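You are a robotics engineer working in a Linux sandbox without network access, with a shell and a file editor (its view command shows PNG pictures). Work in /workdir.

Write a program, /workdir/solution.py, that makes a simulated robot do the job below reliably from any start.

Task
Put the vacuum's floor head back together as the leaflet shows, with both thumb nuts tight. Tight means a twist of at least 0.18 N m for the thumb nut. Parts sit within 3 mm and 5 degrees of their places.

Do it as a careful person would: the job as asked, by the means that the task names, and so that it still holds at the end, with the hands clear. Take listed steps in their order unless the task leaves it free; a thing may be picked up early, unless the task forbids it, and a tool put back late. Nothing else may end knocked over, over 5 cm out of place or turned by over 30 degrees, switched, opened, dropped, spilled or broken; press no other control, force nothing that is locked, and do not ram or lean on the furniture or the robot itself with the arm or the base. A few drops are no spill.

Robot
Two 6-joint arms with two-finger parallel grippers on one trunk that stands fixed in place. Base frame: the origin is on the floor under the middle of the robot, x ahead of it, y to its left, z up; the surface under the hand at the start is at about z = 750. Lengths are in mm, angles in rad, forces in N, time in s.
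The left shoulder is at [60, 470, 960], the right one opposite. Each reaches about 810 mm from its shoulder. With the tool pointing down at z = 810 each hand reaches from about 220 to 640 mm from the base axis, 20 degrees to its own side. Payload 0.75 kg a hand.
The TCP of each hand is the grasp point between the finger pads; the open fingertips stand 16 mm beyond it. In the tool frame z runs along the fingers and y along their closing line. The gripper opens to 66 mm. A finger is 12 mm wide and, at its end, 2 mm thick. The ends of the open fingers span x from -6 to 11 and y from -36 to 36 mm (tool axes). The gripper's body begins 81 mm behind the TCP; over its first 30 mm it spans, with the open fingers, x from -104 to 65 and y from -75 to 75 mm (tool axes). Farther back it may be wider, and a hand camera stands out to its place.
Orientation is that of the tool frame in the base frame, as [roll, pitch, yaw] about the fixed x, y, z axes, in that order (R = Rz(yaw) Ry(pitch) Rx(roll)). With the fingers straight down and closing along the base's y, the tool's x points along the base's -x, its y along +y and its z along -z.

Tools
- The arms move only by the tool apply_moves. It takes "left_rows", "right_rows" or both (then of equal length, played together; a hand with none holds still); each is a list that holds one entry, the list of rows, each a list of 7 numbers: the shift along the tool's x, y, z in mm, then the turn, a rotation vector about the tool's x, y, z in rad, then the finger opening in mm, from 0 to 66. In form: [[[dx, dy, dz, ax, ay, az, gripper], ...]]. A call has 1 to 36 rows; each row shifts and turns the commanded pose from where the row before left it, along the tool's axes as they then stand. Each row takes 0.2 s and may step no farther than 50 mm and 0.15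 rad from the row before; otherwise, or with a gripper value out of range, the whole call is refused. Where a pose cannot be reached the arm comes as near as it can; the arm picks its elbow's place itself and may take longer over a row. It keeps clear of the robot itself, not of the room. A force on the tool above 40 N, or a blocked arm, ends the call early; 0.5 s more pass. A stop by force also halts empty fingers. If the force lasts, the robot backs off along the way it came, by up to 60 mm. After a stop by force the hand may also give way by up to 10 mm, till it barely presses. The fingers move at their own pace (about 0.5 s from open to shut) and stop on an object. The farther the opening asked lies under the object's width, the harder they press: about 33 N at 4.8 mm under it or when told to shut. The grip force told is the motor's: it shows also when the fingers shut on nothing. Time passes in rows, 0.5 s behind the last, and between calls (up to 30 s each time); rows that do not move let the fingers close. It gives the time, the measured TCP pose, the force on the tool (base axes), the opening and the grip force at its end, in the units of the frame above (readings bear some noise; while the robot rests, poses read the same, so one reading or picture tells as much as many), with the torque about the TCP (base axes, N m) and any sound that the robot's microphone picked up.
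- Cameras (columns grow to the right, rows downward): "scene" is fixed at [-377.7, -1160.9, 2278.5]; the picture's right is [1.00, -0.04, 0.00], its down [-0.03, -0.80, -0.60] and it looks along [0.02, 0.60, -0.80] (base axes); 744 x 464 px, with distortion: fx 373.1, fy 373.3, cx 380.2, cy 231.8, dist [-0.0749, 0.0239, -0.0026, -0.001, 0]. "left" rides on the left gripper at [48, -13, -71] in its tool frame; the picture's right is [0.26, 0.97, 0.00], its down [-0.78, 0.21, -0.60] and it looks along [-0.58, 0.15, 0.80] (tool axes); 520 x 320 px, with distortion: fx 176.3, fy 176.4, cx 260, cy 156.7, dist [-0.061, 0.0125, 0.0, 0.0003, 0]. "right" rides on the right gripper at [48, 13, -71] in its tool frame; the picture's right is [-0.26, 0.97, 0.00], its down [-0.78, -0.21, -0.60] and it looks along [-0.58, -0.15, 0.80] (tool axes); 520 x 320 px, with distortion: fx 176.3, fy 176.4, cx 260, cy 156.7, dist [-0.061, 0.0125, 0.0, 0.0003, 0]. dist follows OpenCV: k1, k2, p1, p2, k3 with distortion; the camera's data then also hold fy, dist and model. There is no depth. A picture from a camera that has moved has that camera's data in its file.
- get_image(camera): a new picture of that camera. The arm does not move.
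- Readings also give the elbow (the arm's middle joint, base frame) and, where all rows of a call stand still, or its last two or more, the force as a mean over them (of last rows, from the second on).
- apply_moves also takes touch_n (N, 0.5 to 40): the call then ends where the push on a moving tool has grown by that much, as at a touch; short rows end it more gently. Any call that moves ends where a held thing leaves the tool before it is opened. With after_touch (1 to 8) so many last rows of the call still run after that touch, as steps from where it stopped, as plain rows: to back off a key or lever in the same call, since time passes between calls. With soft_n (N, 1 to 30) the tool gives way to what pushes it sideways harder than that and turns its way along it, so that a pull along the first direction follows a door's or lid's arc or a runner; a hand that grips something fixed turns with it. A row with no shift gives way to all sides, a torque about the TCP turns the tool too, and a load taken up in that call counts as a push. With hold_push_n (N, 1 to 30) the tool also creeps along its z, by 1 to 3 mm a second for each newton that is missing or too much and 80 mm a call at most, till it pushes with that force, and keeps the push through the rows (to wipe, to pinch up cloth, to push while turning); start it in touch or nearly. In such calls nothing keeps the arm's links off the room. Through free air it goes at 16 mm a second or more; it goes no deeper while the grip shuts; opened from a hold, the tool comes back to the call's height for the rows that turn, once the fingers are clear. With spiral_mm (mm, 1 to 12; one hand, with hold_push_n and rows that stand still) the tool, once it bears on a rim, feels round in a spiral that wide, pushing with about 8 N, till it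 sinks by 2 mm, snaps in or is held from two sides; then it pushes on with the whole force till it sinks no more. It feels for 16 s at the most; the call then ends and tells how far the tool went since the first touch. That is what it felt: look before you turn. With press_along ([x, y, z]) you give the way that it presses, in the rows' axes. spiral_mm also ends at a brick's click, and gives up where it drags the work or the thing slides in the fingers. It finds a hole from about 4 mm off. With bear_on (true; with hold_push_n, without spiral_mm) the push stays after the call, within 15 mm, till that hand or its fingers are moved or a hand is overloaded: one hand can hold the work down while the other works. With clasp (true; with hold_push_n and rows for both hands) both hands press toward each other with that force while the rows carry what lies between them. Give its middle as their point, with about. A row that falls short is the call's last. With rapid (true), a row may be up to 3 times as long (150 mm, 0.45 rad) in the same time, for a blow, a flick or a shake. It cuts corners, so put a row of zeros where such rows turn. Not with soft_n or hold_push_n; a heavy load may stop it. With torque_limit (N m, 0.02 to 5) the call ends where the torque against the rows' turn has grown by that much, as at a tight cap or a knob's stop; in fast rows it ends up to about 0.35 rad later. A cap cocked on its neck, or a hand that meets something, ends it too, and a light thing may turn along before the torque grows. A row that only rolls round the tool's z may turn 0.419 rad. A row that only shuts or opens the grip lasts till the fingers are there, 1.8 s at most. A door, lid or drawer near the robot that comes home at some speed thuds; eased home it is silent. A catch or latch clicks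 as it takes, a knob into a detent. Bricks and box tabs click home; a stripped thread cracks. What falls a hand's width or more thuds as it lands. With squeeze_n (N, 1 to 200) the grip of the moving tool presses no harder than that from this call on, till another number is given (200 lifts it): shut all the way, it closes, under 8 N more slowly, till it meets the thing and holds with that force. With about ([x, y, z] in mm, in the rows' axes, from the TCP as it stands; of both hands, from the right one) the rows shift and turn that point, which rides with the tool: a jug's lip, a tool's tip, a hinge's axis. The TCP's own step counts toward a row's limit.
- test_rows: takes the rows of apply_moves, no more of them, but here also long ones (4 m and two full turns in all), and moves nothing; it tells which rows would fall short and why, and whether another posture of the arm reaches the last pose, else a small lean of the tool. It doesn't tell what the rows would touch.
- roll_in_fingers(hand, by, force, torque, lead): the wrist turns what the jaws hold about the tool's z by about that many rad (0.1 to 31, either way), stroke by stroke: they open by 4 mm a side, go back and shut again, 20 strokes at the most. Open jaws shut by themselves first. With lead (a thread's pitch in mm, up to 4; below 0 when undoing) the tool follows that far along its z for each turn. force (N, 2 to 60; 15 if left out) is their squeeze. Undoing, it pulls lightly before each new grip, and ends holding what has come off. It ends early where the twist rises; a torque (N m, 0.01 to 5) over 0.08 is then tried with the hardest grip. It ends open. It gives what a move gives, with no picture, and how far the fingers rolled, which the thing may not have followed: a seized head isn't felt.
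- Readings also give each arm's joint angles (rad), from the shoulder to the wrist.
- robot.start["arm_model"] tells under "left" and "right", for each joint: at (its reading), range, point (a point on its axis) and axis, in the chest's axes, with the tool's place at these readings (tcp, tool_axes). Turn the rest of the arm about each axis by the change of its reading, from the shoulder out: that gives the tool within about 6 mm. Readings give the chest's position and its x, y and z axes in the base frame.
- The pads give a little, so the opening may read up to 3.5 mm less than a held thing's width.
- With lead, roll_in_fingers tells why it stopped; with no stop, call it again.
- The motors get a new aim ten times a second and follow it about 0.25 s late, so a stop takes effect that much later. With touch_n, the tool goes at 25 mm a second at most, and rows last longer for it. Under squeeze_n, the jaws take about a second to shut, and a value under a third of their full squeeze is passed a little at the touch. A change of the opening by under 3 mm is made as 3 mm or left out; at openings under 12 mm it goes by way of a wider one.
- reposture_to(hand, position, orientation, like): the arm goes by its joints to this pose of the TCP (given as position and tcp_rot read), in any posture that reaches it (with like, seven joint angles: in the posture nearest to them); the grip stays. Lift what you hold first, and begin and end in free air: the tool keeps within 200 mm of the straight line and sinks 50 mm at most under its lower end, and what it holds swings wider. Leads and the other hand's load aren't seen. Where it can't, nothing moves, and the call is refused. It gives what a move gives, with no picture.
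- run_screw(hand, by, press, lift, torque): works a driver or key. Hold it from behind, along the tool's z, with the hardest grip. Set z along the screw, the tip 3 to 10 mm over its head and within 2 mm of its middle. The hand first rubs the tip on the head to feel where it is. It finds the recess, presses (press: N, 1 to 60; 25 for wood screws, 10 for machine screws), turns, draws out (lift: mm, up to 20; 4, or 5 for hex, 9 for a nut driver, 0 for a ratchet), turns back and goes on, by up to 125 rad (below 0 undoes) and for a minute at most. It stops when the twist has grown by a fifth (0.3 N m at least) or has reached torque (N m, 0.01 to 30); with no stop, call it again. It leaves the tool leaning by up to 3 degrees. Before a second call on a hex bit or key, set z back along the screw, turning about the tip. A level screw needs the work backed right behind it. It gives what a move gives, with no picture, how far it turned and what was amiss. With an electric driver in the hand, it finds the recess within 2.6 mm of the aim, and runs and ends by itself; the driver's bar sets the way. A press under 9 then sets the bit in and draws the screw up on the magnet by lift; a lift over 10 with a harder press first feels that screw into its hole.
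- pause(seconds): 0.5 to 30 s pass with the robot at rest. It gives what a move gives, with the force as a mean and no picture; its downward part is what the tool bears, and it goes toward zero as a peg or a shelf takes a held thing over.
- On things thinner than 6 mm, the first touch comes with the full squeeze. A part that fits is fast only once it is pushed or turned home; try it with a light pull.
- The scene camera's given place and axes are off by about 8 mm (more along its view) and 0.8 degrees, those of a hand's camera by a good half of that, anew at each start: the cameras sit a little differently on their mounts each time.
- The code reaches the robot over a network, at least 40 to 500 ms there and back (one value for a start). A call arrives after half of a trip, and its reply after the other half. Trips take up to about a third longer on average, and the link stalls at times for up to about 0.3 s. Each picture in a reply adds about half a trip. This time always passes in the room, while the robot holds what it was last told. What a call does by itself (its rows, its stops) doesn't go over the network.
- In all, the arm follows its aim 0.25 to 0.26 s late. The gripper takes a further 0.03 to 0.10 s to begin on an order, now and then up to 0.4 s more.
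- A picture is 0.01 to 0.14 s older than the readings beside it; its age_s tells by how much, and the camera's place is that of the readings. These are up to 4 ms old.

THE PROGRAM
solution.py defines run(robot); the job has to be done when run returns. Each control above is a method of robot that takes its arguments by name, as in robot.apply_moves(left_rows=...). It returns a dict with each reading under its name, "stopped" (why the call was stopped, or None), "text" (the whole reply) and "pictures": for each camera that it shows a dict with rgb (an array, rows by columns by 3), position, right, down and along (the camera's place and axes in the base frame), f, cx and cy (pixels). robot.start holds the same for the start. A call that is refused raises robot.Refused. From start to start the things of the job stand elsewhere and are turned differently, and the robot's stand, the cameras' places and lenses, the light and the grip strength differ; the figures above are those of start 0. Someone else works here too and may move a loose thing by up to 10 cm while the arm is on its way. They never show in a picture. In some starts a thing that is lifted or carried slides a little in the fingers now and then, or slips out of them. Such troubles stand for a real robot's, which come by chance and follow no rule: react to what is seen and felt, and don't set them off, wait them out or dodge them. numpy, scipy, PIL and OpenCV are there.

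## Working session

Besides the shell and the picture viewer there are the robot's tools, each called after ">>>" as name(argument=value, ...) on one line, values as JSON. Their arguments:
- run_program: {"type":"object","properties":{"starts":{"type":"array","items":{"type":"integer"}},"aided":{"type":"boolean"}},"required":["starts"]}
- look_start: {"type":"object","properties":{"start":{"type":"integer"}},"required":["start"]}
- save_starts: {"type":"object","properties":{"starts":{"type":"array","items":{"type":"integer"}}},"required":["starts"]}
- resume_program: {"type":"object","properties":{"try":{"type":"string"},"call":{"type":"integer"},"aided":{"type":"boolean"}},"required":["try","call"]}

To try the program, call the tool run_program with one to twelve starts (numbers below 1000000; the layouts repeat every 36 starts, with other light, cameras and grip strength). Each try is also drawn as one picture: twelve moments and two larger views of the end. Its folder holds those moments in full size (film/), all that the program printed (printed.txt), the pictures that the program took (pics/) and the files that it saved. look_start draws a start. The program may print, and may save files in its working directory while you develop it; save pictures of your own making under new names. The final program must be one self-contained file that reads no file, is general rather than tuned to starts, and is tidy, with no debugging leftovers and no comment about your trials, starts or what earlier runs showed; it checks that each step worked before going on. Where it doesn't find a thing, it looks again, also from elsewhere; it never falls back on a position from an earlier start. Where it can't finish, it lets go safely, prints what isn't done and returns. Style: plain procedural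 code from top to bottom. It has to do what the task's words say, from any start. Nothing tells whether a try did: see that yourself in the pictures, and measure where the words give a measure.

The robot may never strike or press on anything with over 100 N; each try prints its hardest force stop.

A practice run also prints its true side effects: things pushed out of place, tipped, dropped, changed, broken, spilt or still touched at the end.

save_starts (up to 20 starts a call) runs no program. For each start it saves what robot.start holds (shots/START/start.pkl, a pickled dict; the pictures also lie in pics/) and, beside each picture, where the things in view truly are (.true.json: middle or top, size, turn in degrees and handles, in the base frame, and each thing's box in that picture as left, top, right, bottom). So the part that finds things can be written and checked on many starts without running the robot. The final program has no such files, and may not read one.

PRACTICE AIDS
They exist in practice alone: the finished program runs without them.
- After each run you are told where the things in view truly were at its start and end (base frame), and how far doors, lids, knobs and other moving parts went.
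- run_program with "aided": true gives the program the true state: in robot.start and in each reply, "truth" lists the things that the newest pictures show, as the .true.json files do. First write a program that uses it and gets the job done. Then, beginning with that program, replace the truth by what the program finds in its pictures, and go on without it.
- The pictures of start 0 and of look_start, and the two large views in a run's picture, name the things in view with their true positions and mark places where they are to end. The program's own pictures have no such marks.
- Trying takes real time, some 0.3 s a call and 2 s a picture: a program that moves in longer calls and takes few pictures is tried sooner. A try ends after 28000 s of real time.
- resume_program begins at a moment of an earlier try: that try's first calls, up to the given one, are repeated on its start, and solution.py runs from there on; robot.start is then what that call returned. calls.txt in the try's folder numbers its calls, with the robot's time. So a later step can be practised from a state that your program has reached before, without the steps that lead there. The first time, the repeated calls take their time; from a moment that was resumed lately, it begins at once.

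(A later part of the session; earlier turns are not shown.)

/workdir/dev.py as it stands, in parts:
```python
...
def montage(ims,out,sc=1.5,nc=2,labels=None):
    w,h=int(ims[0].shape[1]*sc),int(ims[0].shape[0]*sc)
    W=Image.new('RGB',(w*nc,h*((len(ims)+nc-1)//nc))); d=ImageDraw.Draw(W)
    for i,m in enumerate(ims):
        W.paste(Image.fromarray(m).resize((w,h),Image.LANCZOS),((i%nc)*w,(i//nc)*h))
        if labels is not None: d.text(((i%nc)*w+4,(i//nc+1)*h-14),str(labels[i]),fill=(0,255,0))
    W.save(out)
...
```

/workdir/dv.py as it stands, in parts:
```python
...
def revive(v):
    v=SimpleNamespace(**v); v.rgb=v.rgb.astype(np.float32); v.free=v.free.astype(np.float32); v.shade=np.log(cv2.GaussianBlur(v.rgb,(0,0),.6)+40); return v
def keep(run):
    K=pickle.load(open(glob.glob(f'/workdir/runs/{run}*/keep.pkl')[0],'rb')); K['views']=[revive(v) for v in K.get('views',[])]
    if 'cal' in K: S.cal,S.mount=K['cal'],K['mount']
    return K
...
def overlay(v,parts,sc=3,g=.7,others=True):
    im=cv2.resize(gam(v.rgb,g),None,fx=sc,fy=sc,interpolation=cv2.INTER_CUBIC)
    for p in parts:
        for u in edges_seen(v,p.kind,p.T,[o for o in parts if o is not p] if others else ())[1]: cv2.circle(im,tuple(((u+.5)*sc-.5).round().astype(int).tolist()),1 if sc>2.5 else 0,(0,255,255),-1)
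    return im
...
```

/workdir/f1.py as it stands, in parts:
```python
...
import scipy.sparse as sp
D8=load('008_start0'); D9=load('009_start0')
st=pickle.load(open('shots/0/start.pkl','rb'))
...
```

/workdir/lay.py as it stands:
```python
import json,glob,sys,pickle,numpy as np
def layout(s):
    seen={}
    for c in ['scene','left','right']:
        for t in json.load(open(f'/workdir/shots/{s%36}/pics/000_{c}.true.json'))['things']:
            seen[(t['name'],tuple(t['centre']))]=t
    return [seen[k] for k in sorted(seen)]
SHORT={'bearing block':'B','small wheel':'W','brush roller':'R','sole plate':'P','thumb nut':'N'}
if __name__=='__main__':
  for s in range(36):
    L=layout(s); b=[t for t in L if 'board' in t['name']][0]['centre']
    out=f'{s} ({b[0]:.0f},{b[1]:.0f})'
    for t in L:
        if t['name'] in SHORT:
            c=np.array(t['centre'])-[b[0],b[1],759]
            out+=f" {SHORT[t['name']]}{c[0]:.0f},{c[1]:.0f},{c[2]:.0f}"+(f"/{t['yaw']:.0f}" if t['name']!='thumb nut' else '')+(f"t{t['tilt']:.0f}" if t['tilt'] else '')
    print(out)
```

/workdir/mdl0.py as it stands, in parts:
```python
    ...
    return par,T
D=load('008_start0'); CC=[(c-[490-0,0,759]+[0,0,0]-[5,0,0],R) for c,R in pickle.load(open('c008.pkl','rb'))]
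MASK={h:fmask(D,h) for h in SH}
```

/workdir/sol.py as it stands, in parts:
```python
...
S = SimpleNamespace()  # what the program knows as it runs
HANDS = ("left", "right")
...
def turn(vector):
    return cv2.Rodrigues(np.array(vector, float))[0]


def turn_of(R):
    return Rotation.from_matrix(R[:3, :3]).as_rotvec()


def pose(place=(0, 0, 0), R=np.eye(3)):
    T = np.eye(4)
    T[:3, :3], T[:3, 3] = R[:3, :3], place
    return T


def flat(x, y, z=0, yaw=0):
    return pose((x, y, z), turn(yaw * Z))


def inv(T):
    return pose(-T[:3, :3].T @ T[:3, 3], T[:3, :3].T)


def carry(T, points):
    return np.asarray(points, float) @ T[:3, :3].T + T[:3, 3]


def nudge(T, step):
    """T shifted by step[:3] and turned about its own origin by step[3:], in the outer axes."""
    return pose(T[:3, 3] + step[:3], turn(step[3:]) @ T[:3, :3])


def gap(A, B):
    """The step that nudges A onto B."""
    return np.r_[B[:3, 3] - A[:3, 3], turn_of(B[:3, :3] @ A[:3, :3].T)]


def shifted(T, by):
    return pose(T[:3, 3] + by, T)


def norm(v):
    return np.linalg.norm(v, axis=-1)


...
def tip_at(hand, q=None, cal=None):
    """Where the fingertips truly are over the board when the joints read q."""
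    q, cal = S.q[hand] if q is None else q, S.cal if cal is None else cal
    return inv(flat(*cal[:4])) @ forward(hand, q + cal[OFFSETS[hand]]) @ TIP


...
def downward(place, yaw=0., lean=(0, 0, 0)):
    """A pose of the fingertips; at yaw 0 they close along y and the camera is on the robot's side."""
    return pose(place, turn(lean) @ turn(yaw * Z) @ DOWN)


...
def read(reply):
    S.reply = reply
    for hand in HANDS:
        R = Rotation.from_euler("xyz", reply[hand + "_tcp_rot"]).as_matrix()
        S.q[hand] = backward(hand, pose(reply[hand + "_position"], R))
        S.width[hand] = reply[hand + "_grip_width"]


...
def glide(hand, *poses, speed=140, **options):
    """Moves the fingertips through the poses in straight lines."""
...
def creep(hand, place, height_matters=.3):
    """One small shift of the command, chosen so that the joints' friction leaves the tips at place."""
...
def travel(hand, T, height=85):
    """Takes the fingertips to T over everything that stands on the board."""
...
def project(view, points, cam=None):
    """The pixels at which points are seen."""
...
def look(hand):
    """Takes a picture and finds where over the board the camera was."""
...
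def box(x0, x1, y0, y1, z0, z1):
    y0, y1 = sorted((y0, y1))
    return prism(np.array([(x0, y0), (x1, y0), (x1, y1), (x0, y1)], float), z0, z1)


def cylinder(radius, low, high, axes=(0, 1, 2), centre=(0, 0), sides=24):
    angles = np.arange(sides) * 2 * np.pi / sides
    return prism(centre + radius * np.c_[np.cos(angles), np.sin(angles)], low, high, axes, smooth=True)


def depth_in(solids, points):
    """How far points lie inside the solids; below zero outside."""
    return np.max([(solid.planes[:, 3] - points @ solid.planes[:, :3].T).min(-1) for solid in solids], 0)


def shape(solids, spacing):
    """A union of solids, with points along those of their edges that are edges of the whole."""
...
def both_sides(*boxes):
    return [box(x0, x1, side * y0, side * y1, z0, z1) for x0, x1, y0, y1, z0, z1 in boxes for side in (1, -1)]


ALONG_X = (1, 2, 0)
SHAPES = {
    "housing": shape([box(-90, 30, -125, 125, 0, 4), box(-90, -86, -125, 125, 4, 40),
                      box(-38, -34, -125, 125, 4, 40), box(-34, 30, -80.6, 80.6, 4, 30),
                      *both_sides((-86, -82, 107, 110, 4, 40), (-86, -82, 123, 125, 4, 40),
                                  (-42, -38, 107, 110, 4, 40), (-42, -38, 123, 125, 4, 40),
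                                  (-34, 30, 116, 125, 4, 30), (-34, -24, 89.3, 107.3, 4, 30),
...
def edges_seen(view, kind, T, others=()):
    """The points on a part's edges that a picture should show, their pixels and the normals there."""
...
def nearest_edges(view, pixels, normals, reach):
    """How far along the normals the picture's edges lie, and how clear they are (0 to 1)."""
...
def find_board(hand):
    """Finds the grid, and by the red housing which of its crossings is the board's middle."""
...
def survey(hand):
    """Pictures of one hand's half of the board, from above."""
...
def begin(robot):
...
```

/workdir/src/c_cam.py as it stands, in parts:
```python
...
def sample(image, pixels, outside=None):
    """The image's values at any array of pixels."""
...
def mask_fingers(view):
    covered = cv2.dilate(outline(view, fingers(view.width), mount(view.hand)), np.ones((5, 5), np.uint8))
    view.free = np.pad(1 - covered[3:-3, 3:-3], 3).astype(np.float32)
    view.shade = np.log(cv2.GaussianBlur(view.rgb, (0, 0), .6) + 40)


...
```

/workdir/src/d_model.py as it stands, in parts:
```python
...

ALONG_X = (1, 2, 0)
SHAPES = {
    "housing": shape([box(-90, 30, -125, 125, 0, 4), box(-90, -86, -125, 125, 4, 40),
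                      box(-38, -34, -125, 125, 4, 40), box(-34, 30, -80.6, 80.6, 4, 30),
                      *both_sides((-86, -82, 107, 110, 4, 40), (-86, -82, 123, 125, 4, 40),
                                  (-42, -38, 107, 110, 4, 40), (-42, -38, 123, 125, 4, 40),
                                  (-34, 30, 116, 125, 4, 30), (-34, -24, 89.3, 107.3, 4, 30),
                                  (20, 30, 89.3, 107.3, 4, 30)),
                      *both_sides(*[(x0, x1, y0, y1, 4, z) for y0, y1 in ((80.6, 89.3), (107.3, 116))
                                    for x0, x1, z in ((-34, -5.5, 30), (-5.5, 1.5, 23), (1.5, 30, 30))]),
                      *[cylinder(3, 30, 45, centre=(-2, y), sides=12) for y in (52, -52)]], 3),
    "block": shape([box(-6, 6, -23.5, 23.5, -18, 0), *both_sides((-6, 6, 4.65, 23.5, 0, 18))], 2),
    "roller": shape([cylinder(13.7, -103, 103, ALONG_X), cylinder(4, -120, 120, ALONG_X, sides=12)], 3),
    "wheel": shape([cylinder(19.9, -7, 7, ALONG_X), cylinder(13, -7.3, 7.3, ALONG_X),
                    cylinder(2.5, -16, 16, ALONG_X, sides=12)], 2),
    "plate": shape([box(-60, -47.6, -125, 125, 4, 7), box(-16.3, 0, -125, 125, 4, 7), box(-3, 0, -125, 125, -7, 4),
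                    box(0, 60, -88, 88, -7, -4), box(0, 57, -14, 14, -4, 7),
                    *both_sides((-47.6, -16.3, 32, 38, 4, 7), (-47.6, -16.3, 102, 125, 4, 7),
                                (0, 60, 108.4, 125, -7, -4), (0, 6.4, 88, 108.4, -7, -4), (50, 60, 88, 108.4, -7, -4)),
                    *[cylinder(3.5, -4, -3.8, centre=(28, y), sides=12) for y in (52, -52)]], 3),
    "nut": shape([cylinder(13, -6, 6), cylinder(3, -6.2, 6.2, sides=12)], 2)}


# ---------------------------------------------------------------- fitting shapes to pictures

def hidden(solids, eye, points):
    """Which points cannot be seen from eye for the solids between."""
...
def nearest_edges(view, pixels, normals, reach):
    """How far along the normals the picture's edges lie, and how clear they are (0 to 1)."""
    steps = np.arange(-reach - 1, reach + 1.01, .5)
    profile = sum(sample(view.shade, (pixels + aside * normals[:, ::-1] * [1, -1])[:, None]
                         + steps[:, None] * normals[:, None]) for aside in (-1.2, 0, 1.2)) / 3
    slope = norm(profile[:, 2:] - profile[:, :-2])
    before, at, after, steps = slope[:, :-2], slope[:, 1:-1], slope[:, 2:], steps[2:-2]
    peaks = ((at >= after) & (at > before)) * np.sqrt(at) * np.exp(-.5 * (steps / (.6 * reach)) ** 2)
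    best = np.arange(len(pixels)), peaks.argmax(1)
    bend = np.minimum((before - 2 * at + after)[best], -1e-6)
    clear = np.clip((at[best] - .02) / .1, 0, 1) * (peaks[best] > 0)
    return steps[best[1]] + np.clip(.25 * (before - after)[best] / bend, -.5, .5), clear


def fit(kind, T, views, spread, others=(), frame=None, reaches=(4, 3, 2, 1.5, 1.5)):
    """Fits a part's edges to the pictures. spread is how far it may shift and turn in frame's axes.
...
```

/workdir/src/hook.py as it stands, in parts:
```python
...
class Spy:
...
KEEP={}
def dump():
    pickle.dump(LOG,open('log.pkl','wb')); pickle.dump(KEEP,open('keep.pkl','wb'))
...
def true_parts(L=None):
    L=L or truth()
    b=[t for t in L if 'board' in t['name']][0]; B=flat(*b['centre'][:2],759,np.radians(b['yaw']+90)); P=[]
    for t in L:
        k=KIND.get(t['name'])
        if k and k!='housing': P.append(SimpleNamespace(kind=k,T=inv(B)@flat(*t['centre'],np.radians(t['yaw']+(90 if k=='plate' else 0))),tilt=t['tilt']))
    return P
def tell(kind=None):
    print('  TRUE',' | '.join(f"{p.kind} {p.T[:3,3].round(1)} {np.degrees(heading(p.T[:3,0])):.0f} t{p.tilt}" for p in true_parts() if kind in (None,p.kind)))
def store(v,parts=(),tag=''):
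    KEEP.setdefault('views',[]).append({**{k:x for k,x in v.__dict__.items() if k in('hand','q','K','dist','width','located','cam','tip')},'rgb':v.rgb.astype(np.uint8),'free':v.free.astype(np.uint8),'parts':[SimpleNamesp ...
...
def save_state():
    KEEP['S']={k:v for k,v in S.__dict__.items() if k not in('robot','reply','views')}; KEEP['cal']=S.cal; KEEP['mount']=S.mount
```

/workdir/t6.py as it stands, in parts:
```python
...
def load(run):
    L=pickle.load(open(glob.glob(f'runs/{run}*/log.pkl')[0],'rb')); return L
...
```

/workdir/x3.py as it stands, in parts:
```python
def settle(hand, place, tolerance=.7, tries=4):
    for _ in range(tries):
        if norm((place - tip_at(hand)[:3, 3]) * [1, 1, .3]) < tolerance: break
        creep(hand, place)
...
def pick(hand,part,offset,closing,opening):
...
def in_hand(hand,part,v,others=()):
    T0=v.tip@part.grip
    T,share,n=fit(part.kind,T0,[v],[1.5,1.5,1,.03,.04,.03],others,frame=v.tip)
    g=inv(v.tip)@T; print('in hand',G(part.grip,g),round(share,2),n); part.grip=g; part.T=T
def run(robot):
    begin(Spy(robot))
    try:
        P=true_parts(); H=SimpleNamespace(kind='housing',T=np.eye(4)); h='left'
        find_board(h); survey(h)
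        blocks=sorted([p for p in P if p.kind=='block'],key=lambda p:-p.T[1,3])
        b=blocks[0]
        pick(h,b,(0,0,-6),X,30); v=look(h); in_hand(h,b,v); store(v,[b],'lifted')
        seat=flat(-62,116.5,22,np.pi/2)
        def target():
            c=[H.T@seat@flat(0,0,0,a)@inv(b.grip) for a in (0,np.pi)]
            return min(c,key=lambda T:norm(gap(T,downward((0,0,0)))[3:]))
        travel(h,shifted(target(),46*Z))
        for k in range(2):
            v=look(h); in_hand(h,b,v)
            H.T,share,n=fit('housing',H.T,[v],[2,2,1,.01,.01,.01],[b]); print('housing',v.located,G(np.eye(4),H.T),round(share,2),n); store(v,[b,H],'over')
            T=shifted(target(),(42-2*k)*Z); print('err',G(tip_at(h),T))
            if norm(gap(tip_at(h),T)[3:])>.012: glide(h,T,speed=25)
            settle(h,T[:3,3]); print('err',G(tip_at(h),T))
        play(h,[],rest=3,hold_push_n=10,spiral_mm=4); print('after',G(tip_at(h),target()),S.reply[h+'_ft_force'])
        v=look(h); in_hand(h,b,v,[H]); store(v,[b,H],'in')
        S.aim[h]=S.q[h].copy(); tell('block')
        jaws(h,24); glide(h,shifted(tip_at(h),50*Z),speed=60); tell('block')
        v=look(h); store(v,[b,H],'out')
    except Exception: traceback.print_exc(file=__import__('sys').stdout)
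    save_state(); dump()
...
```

View /workdir/pics/a.png

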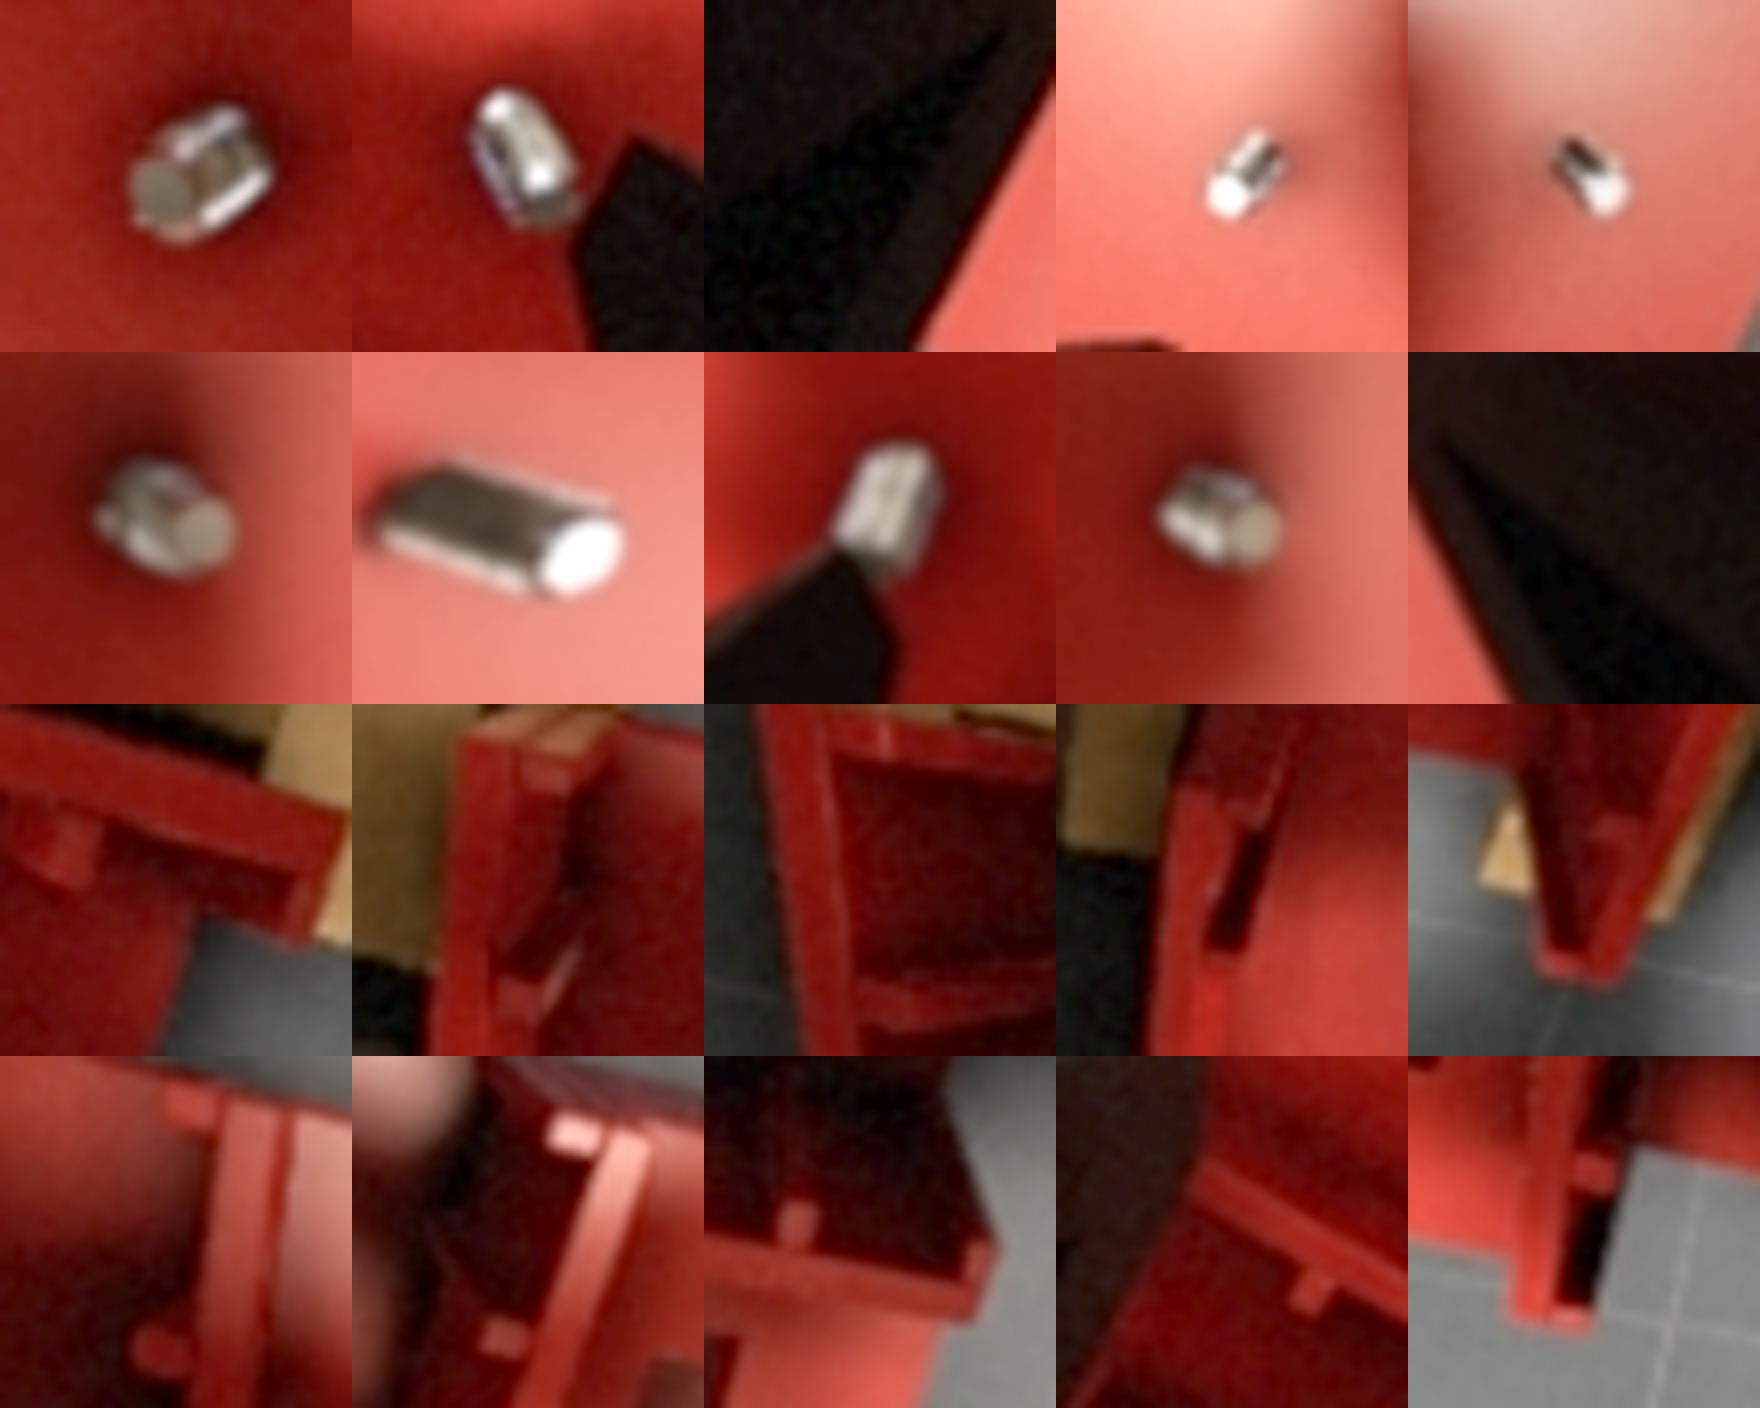

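```bash
cd /workdir && cat > dims.py <<'E'
from dv import *
def old_views(tags):
    import dev
    D=dev.load('008_start0'); CC=pickle.load(open('c008.pkl','rb')); V=[]
    mask={h:cv2.dilate(((np.percentile([d['pic']['rgb'].max(2) for d in D if d['hand']==h],75,axis=0)<75)*255).astype(np.uint8),np.ones((9,9))) for h in HANDS}
    for d,(c,R) in zip(D,CC):
        if d['tag'] in tags:
            p=d['pic']; fr=np.pad((mask[d['hand']]==0)[3:-3,3:-3],3)
            V.append(revive(dict(hand=d['hand'],K=np.array([[p['f'],0,p['cx']],[0,p['fy'],p['cy']],[0,0,1]]),dist=np.array(p['dist'],float),rgb=p['rgb'],free=fr,cam=pose(c-[495,0,759],R))))
    return V
def shape_like(solids,spacing,like=None):
    edges=[e for s in solids for e in s.edges]
    counts=like.counts if like else [max(1,int(norm(e[1]-e[0])/spacing)) for e in edges]
    a,b,one,two,smooth=[np.repeat([e[k] for e in edges],counts,0) for k in range(5)]
    points=a+np.concatenate([(np.arange(c)+.5)/c for c in counts])[:,None]*(b-a)
    if like: return points[like.keep]
    filled=sum(depth_in(solids,points+.15*(i*one+j*two))>0 for i,j in ((1,1),(1,-1),(-1,1))); keep=(filled==0)|(filled==2)&~smooth
    f=shape(solids,spacing); f.counts,f.keep=counts,keep; return f
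def fitdims(kind,build,par,groups,free=None,reaches=(3,2,2,1.5,1.5,1.5),spread=(3,3,.05,1e-4,1e-4,.1),spacing=1.5,per_view=.0):
    """groups: list of [T, views, others]"""
    par=dict(par); keys=free or list(par); nk=len(keys); ng=len(groups)
    for reach in reaches:
        f=SHAPES[kind]=shape_like(build(par),spacing); dM=[(shape_like(build({**par,k:par[k]+.01}),spacing,f)-f.points)*100 for k in keys]; tree=cKDTree(f.points)
        H=np.diag(np.r_[np.ones(nk)*2,np.tile(np.array(spread)**-2.,ng)]); g=np.zeros(nk+6*ng); se=sw=0
        for gi,(T,views,others) in enumerate(groups):
            for v in views:
                P,px,n=edges_seen(v,kind,T,others)
                if len(P)<5: continue
                i=tree.query(carry(inv(T),P))[1]; off,clear=nearest_edges(v,px,n,reach)
                sl=np.stack([((project(v,P+.1*e)-px)*n).sum(1)*10 for e in np.eye(3)],1)
                J=np.zeros((len(P),nk+6*ng)); J[:,:nk]=np.array([(d[i]@T[:3,:3].T*sl).sum(1) for d in dM]).T; J[:,nk+6*gi:nk+6*gi+6]=np.c_[sl,np.cross(P-T[:3,3],sl)]
                w=clear/(1+(off/(.4*reach))**2)**2; H+=(J.T*w)@J; g+=(J.T*w)@off; se+=(w*off**2).sum(); sw+=w.sum()
        dx=np.linalg.solve(H,g)
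        for k,d in zip(keys,dx): par[k]+=d
        for gi,G in enumerate(groups): G[0]=nudge(G[0],dx[nk+6*gi:nk+6*gi+6])
    sd=np.sqrt(np.diag(np.linalg.inv(H)))
    print(' '.join(f'{k}={par[k]:.2f}' for k in keys),'| rms %.3f w %.0f'%(np.sqrt(se/sw),sw))
    return par
def housing(p):
    return [box(p['xn'],p['xf'],-p['hy'],p['hy'],0,p['zf']),box(p['xn'],p['w1'],-p['hy'],p['hy'],p['zf'],p['zw']),box(p['w2'],p['w3'],-p['hy'],p['hy'],p['zf'],p['zw2']),box(p['w3'],p['xf'],-p['ni'],p['ni'],p['zf'],p['zd']),
      *both_sides(*[(a,b,c,d,p['zf'],p['zr']) for a,b in ((p['w1'],p['w1']+p['rd']),(p['w2']-p['rd'],p['w2'])) for c,d in ((p['r0'],p['r1']),(p['r2'],p['hy']))],
        (p['w3'],p['xf'],p['no'],p['hy'],p['zf'],p['zd']),(p['w3'],p['p0'],p['pi'],p['po'],p['zf'],p['zd']),(p['p1'],p['xf'],p['pi'],p['po'],p['zf'],p['zd']),
        *[(a,b,c,d,p['zf'],z) for c,d in ((p['ni'],p['pi']),(p['po'],p['no'])) for a,b,z in ((p['w3'],p['n0'],p['zd']),(p['n0'],p['n1'],p['zn']),(p['n1'],p['xf'],p['zd']))]),
      *[cylinder(p['sr'],p['zd'],p['zs'],centre=(p['sx'],k*p['sy']),sides=12) for k in (1,-1)]]
HP=dict(xn=-90,xf=30,hy=125,zf=4,w1=-86,zw=40,zw2=40,w2=-38,w3=-34,zd=30,r0=107,r1=110,r2=123,rd=4,zr=38,ni=80.6,no=116,pi=89.3,po=107.3,p0=-24,p1=20,n0=-5.5,n1=1.5,zn=23,sx=-2,sy=52,sr=3,zs=45)
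if __name__=='__main__':
    V=old_views(('housing','nut'))
    for zr in (34,36,38,39.5):
        G=[[np.eye(4),V,()]]
        fitdims('housing',housing,{**HP,'zr':zr},G,[k for k in HP if k!='xn'])
        print(G[0][0][:3,3])
E
python dims.py
```

```text
xf=30.70 hy=125.18 zf=4.68 w1=-85.61 zw=39.39 zw2=39.54 w2=-37.72 w3=-33.41 zd=29.74 r0=106.93 r1=109.93 r2=122.75 rd=3.55 zr=34.98 ni=80.89 no=115.76 pi=89.53 po=107.16 p0=-23.28 p1=20.17 n0=-4.85 n1=2.01 zn=23.37 sx=-1.17 sy=52.43 sr=2.82 zs=44.56 | rms 0.313 w 15000
[-0.46 -0.    0.06]
xf=30.70 hy=125.18 zf=4.68 w1=-85.61 zw=39.38 zw2=39.54 w2=-37.72 w3=-33.41 zd=29.74 r0=106.95 r1=109.90 r2=122.80 rd=3.55 zr=37.72 ni=80.88 no=115.76 pi=89.53 po=107.16 p0=-23.28 p1=20.17 n0=-4.85 n1=2.00 zn=23.36 sx=-1.17 sy=52.43 sr=2.82 zs=44.56 | rms 0.313 w 15095
[-0.46 -0.    0.06]
xf=30.71 hy=125.18 zf=4.69 w1=-85.61 zw=39.39 zw2=39.54 w2=-37.72 w3=-33.41 zd=29.74 r0=106.92 r1=109.88 r2=122.76 rd=3.55 zr=38.99 ni=80.88 no=115.76 pi=89.52 po=107.16 p0=-23.28 p1=20.17 n0=-4.85 n1=2.01 zn=23.37 sx=-1.17 sy=52.42 sr=2.82 zs=44.55 | rms 0.312 w 15290
[-0.46  0.01  0.06]
xf=30.71 hy=125.18 zf=4.70 w1=-85.61 zw=39.39 zw2=39.55 w2=-37.72 w3=-33.41 zd=29.74 r0=106.92 r1=109.89 r2=122.73 rd=3.56 zr=39.24 ni=80.88 no=115.76 pi=89.52 po=107.16 p0=-23.28 p1=20.17 n0=-4.85 n1=2.01 zn=23.37 sx=-1.17 sy=52.42 sr=2.82 zs=44.56 | rms 0.312 w 15340
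[-0.46  0.01  0.06]
```

```bash
cd /workdir && cat > t7.py <<'E'
from dims import *
block=lambda p:[box(-p['t'],p['t'],-p['l'],p['l'],-p['b'],p['zn']),*both_sides((-p['t'],p['t'],p['n'],p['l'],p['zn'],p['h']))]
wheel=lambda p:[cylinder(p['r'],-p['t'],p['t'],ALONG_X),cylinder(p['hr'],-p['t']-.3,p['t']+.3,ALONG_X),cylinder(p['a'],-p['l'],p['l'],ALONG_X,sides=12)]
nut=lambda p:[cylinder(p['r'],-6,p['h']),cylinder(p['b'],-6.2,p['h']+.2,sides=12)]
roller=lambda p:[cylinder(p['r'],-p['t'],p['t'],ALONG_X),cylinder(p['a'],-p['l'],p['l'],ALONG_X,sides=12)]
def plate(p):
    return [box(p['xn'],p['a0'],-p['hy'],p['hy'],p['zb'],p['zu']),box(p['a1'],p['xs'],-p['hy'],p['hy'],p['zb'],p['zu']),box(p['xs']-3,p['xs'],-p['hy'],p['hy'],p['z0'],p['zb']),
      box(p['xs'],p['xf'],-p['si'],p['si'],p['z0'],p['zl']),box(p['xs'],p['rx'],-p['ry'],p['ry'],p['zl'],p['zr']),
      *both_sides((p['a0'],p['a1'],p['b0'],p['b1'],p['zb'],p['zu']),(p['a0'],p['a1'],p['b2'],p['hy'],p['zb'],p['zu']),(p['xs'],p['xf'],p['so'],p['hy'],p['z0'],p['zl']),(p['xs'],p['s0'],p['si'],p['so'],p['z0'],p['zl']),(p['s1'],p['xf'],p['si'],p['so'],p['z0'],p['zl'])),
      *[cylinder(p['hr'],p['zl'],p['zl']+.2,centre=(p['hx'],k*p['hh']),sides=12) for k in (1,-1)]]
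PP=dict(xn=-60,xf=60,hy=125,zu=7,zb=4,z0=-7,zl=-4,a0=-47.6,a1=-16.3,xs=0,b0=32,b1=38,b2=102,si=88,so=108.4,s0=6.4,s1=50,ry=14,rx=57,zr=7,hx=28,hh=52,hr=3.5)
if __name__=='__main__':
    P=true_parts(layout(0)); V=old_views(('housing','nut','plate','wheel','block','roller')); print(len(V))
    near=lambda p,d:[v for v in V if norm(v.cam[:3,3]-p.T[:3,3])<d]
    def groups(kind,d,z): return [[pose([*p.T[:2,3],z],p.T),near(p,d),[o for o in P if o is not p]] for p in P if p.kind==kind]
    K=keep('017'); v=K['views'][0]
    G=groups('block',230,18)+[[v.parts[0].T,[v],()]]; G[-1][0][2,3]=18
    fitdims('block',block,dict(t=6,l=23.5,b=18,zn=0,n=4.65,h=18),G,spacing=1)
    fitdims('wheel',wheel,dict(t=7,r=20,hr=13,a=2.5,l=16),groups('wheel',230,20),spacing=1)
    fitdims('nut',nut,dict(r=13,h=6,b=3),groups('nut',230,6),spacing=1)
    fitdims('roller',roller,dict(r=14,t=103,a=4,l=120),groups('roller',260,15.5),spread=(3,3,2,1e-4,.02,.1))
    G=groups('plate',260,15); fitdims('plate',plate,PP,G,[k for k in PP if k not in('xn',)],spread=(3,3,.001,1e-4,1e-4,.1)); print(G[0][0][:3,3])
    G=groups('plate',260,15); fitdims('plate',plate,PP,G,[k for k in PP if k not in('xn',)],spread=(3,3,.001,1e-4,.1,.1)); print(G[0][0][:3,3],turn_of(G[0][0])*1000)
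    p=SimpleNamespace(kind='plate',T=G[0][0]); W=sorted(G[0][1],key=lambda v:norm(v.cam[:3,3]-p.T[:3,3]))[:6]
    montage([overlay(v,[])[:660,180:1380] for v in W],'pics/a.png',.75,2)
E
python t7.py
```

```text
48
t=5.92 l=23.58 b=17.26 zn=-1.66 n=4.56 h=17.50 | rms 0.267 w 1646
t=6.50 r=19.15 hr=13.14 a=2.90 l=15.76 | rms 0.348 w 689
r=13.37 h=5.84 b=2.49 | rms 0.269 w 1111
r=13.84 t=102.55 a=3.81 l=119.75 | rms 0.265 w 836
xf=61.12 hy=125.44 zu=6.47 zb=5.27 z0=-5.27 zl=-4.19 a0=-46.77 a1=-16.06 xs=0.83 b0=31.42 b1=38.64 b2=101.48 si=88.26 so=107.99 s0=7.41 s1=50.06 ry=14.09 rx=57.89 zr=5.63 hx=28.75 hh=52.04 hr=2.99 | rms 0.301 w 5783
[  44.34 -295.5    15.  ]
xf=61.11 hy=125.44 zu=6.51 zb=5.29 z0=-5.30 zl=-4.22 a0=-46.77 a1=-16.05 xs=0.83 b0=31.43 b1=38.64 b2=101.48 si=88.26 so=108.00 s0=7.40 s1=50.05 ry=14.09 rx=57.88 zr=5.61 hx=28.75 hh=52.04 hr=3.00 | rms 0.301 w 5781
[  44.34 -295.5    15.  ] [ 0.35 -0.89 -0.14]
```

View /workdir/pics/a.png

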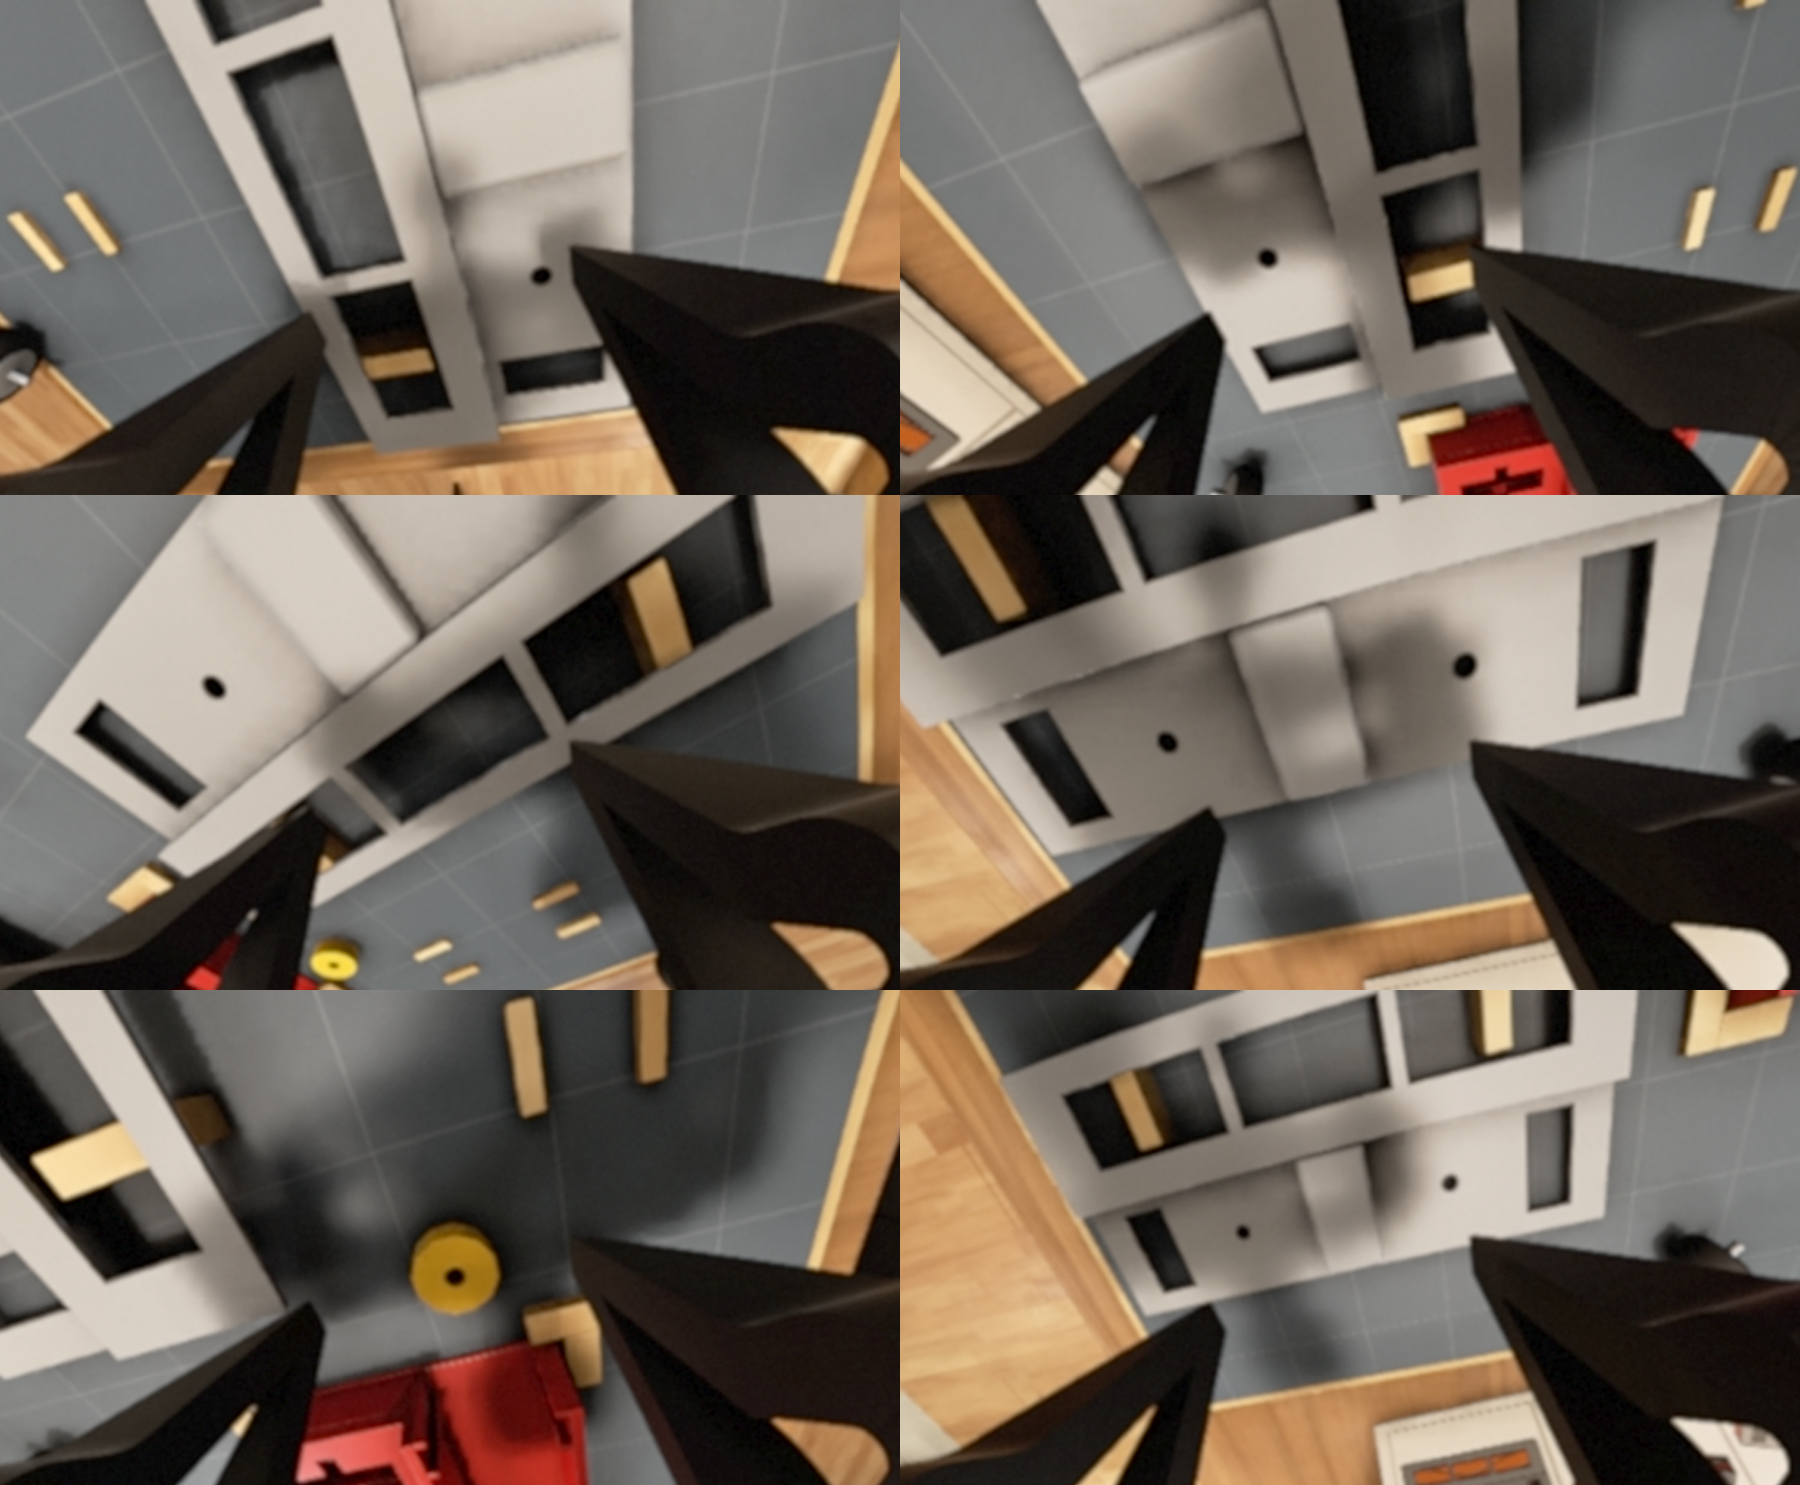

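```bash
cd /workdir && sed -i 's|view.shade = np.log(cv2.GaussianBlur(view.rgb, (0, 0), .6) + 40)|view.smooth = cv2.GaussianBlur(view.rgb, (0, 0), .6)|' src/c_cam.py && sed -i 's|v.shade=np.log(cv2.GaussianBlur(v.rgb,(0,0),.6)+40)|v.smooth=cv2.GaussianBlur(v.rgb,(0,0),.6)|' dv.py && python - <<'E'
s=open('/workdir/src/d_model.py').read()
s=s.replace("sample(view.shade,","sample(view.smooth,")
s=s.replace("    clear = np.clip((at[best] - .02) / .1, 0, 1) * (peaks[best] > 0)","    clear = np.clip((at[best] / (40 + profile.mean((1, 2))) - .02) / .1, 0, 1) * (peaks[best] > 0)")
open('/workdir/src/d_model.py','w').write(s)
E
python t7.py; sed -i 's/for zr in (34,36,38,39.5)/for zr in (39.5,)/' dims.py; python dims.py
```

```text
48
t=5.79 l=23.44 b=17.27 zn=-1.82 n=4.69 h=17.41 | rms 0.238 w 1780
t=6.50 r=19.34 hr=12.94 a=2.84 l=15.75 | rms 0.320 w 761
r=13.08 h=5.80 b=2.86 | rms 0.239 w 1231
r=13.67 t=102.69 a=3.86 l=119.83 | rms 0.253 w 874
xf=60.69 hy=125.25 zu=6.49 zb=6.18 z0=-4.55 zl=-4.28 a0=-47.34 a1=-15.96 xs=0.47 b0=31.69 b1=38.33 b2=101.88 si=87.91 so=108.36 s0=6.87 s1=50.33 ry=14.00 rx=57.52 zr=5.64 hx=28.49 hh=52.06 hr=3.53 | rms 0.257 w 6772
[  44.62 -295.48   15.  ]
xf=60.68 hy=125.25 zu=6.52 zb=6.20 z0=-4.57 zl=-4.30 a0=-47.34 a1=-15.95 xs=0.47 b0=31.69 b1=38.33 b2=101.89 si=87.91 so=108.36 s0=6.87 s1=50.32 ry=14.00 rx=57.52 zr=5.59 hx=28.48 hh=52.06 hr=3.53 | rms 0.257 w 6766
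[  44.62 -295.48   15.  ] [ 0.44 -0.73 -0.35]
xf=30.33 hy=125.19 zf=4.26 w1=-85.86 zw=39.57 zw2=39.58 w2=-37.72 w3=-33.64 zd=29.97 r0=106.99 r1=109.85 r2=122.82 rd=3.84 zr=39.39 ni=80.63 no=115.90 pi=89.30 po=107.29 p0=-23.70 p1=20.11 n0=-5.32 n1=1.87 zn=23.06 sx=-1.67 sy=52.47 sr=2.83 zs=44.43 | rms 0.286 w 17138
[-0.26  0.05  0.08]
```

```bash
cd /workdir && python - <<'E'
s=open('/workdir/src/d_model.py').read()
a=s.index('ALONG_X = '); b=s.index('# ---------------------------------------------------------------- fitting')
s=s[:a]+'''ALONG_X = (1, 2, 0)
SHAPES = {
    "housing": shape([box(-90.2, 30.1, -125.1, 125.1, 0, 4.2), box(-90.2, -86, -125.1, 125.1, 4.2, 39.6),
                      box(-38, -33.9, -125.1, 125.1, 4.2, 39.6), box(-33.9, 30.1, -80.6, 80.6, 4.2, 30),
                      *both_sides(*[(x0, x1, y0, y1, 4.2, 39.6) for x0, x1 in ((-86, -82.2), (-41.8, -38))
                                    for y0, y1 in ((107, 109.9), (122.9, 125.1))]),
                      *both_sides((-33.9, 30.1, 116, 125.1, 4.2, 30), (-33.9, -24, 89.3, 107.3, 4.2, 30),
                                  (20, 30.1, 89.3, 107.3, 4.2, 30)),
                      *both_sides(*[(x0, x1, y0, y1, 4.2, z) for y0, y1 in ((80.6, 89.3), (107.3, 116))
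                                    for x0, x1, z in ((-33.9, -5.5, 30), (-5.5, 1.5, 23), (1.5, 30.1, 30))]),
                      *[cylinder(2.9, 30, 44.5, centre=(-2, y), sides=12) for y in (52.3, -52.3)]], 3),
    "block": shape([box(-5.8, 5.8, -23.45, 23.45, -17.4, -1.8), *both_sides((-5.8, 5.8, 4.7, 23.45, -1.8, 17.4))], 2),
    "roller": shape([cylinder(13.7, -102.7, 102.7, ALONG_X), cylinder(3.9, -119.9, 119.9, ALONG_X, sides=12)], 3),
    "wheel": shape([cylinder(19.5, -6.5, 6.5, ALONG_X), cylinder(13, -6.9, 6.9, ALONG_X),
                    cylinder(2.8, -15.8, 15.8, ALONG_X, sides=12)], 2),
    "plate": shape([box(-60.3, -47.7, -125.2, 125.2, 6, 6.5), box(-16.3, .1, -125.2, 125.2, 6, 6.5),
                    box(-3, .1, -125.2, 125.2, -4.7, 6), box(.1, 60.3, -88, 88, -4.7, -4.2),
                    box(.1, 57.2, -14, 14, -4.2, 5.6),
                    *both_sides((-47.7, -16.3, 31.7, 38.3, 6, 6.5), (-47.7, -16.3, 101.9, 125.2, 6, 6.5),
                                (.1, 60.3, 108.4, 125.2, -4.7, -4.2), (.1, 6.5, 88, 108.4, -4.7, -4.2),
                                (50, 60.3, 88, 108.4, -4.7, -4.2)),
                    *[cylinder(3.5, -4.5, -4, centre=(28.1, y), sides=12) for y in (52, -52)]], 3),
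    "nut": shape([cylinder(13.1, -6, 5.8), cylinder(2.9, -6.2, 6, sides=12)], 2)}


'''+s[b:]
open('/workdir/src/d_model.py','w').write(s)
s=open('/workdir/x3.py').read()
open('/workdir/xl.py','w').write(s[:s.index('def run(')].replace("[1.5,1.5,1,.03,.04,.03]","[1,1,.5,.03,.04,.03]"))
E
cat > x4.py <<'E'
def run(robot):
    begin(Spy(robot))
    try:
        P=true_parts(); H=SimpleNamespace(kind='housing',T=np.eye(4)); h='left'
        find_board(h); survey(h)
        b=sorted([p for p in P if p.kind=='block'],key=lambda p:-p.T[1,3])[0]
        pick(h,b,(0,0,-7),X,30); v=look(h); in_hand(h,b,v); store(v,[b],'lifted')
        seat=flat(-62,116.4,22,np.pi/2)
        seat=min([seat@flat(0,0,0,a) for a in (0,np.pi)],key=lambda s:norm(gap(s@inv(b.grip),downward((0,0,0)))[3:]))
        rng=np.random.default_rng(1); R=KEEP['R']=[]
        def measure():
            v=look(h); T,_,_=fit('block',v.tip@b.grip,[v],[1,1,.3,.03,.04,.03],[H],frame=v.tip); b.T=T; b.grip=inv(v.tip)@T
            H.T,share,n=fit('housing',H.T,[v],[2,2,.01,1e-4,1e-4,.02],[b]); return v
        for k in range(18):
            mode=k//6
            tx,ty=[(0,0),(.12,.1),(.2,.15)][mode]     # lean about x, about y
            Rt=turn([-tx,-ty,0]); low=Rt@np.array([-23.5,6,-18])
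            def goal(z,dx=0,dy=0):
                V=np.array([-85.5+dx,122.4+dy,z]); return H.T@pose(V-low,Rt@seat[:3,:3])
            def vertex(): 
                T=inv(H.T)@tip_at(h)@b.grip; return carry(T,seat[:3,:3].T@[-23.5,6,-18])-[-85.5,122.4,40],1000*turn_of(T[:3,:3]@seat[:3,:3].T@Rt.T)
            if k%6==0:
                travel(h,goal(52)@inv(b.grip)); measure()
            d=np.array([(0,0),(0.2,-.1),(.3,-.2)][mode])
            for it in range(3):
                T=goal(43-it*.3,*d)@inv(b.grip)
                if norm(gap(tip_at(h),T)[3:])>.014: glide(h,shifted(T,Z),speed=25)
                settle(h,T[:3,3],.5,3); v=measure()
                e=vertex()
                if norm(e[0][:2]-d)<.6 and norm(e[1])<20: break
            T=goal(40-4-(47*ty+12*tx),*d)@inv(b.grip); T=shifted(tip_at(h),T[:3,3]-tip_at(h)[:3,3])
            creep(h,T[:3,3]); lag=tip_at(h)[2,3]-T[2,3]; v=measure(); f=vertex(); store(v,[b,H],f'tap {k}')
            print(k,it,'hover',*e,'down',*f,'lag %.1f'%lag,'H',H.T[:2,3]); R.append((k,e,f,lag))
            S.aim[h]=S.q[h].copy()
            glide(h,goal(48,*rng.normal(0,.3,2))@inv(b.grip),speed=30)
        tell('block')
    except Exception: traceback.print_exc(file=__import__('sys').stdout)
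    save_state(); dump()
VERB=400
E
./mk xl.py x4.py
```

```text
(no output)
```

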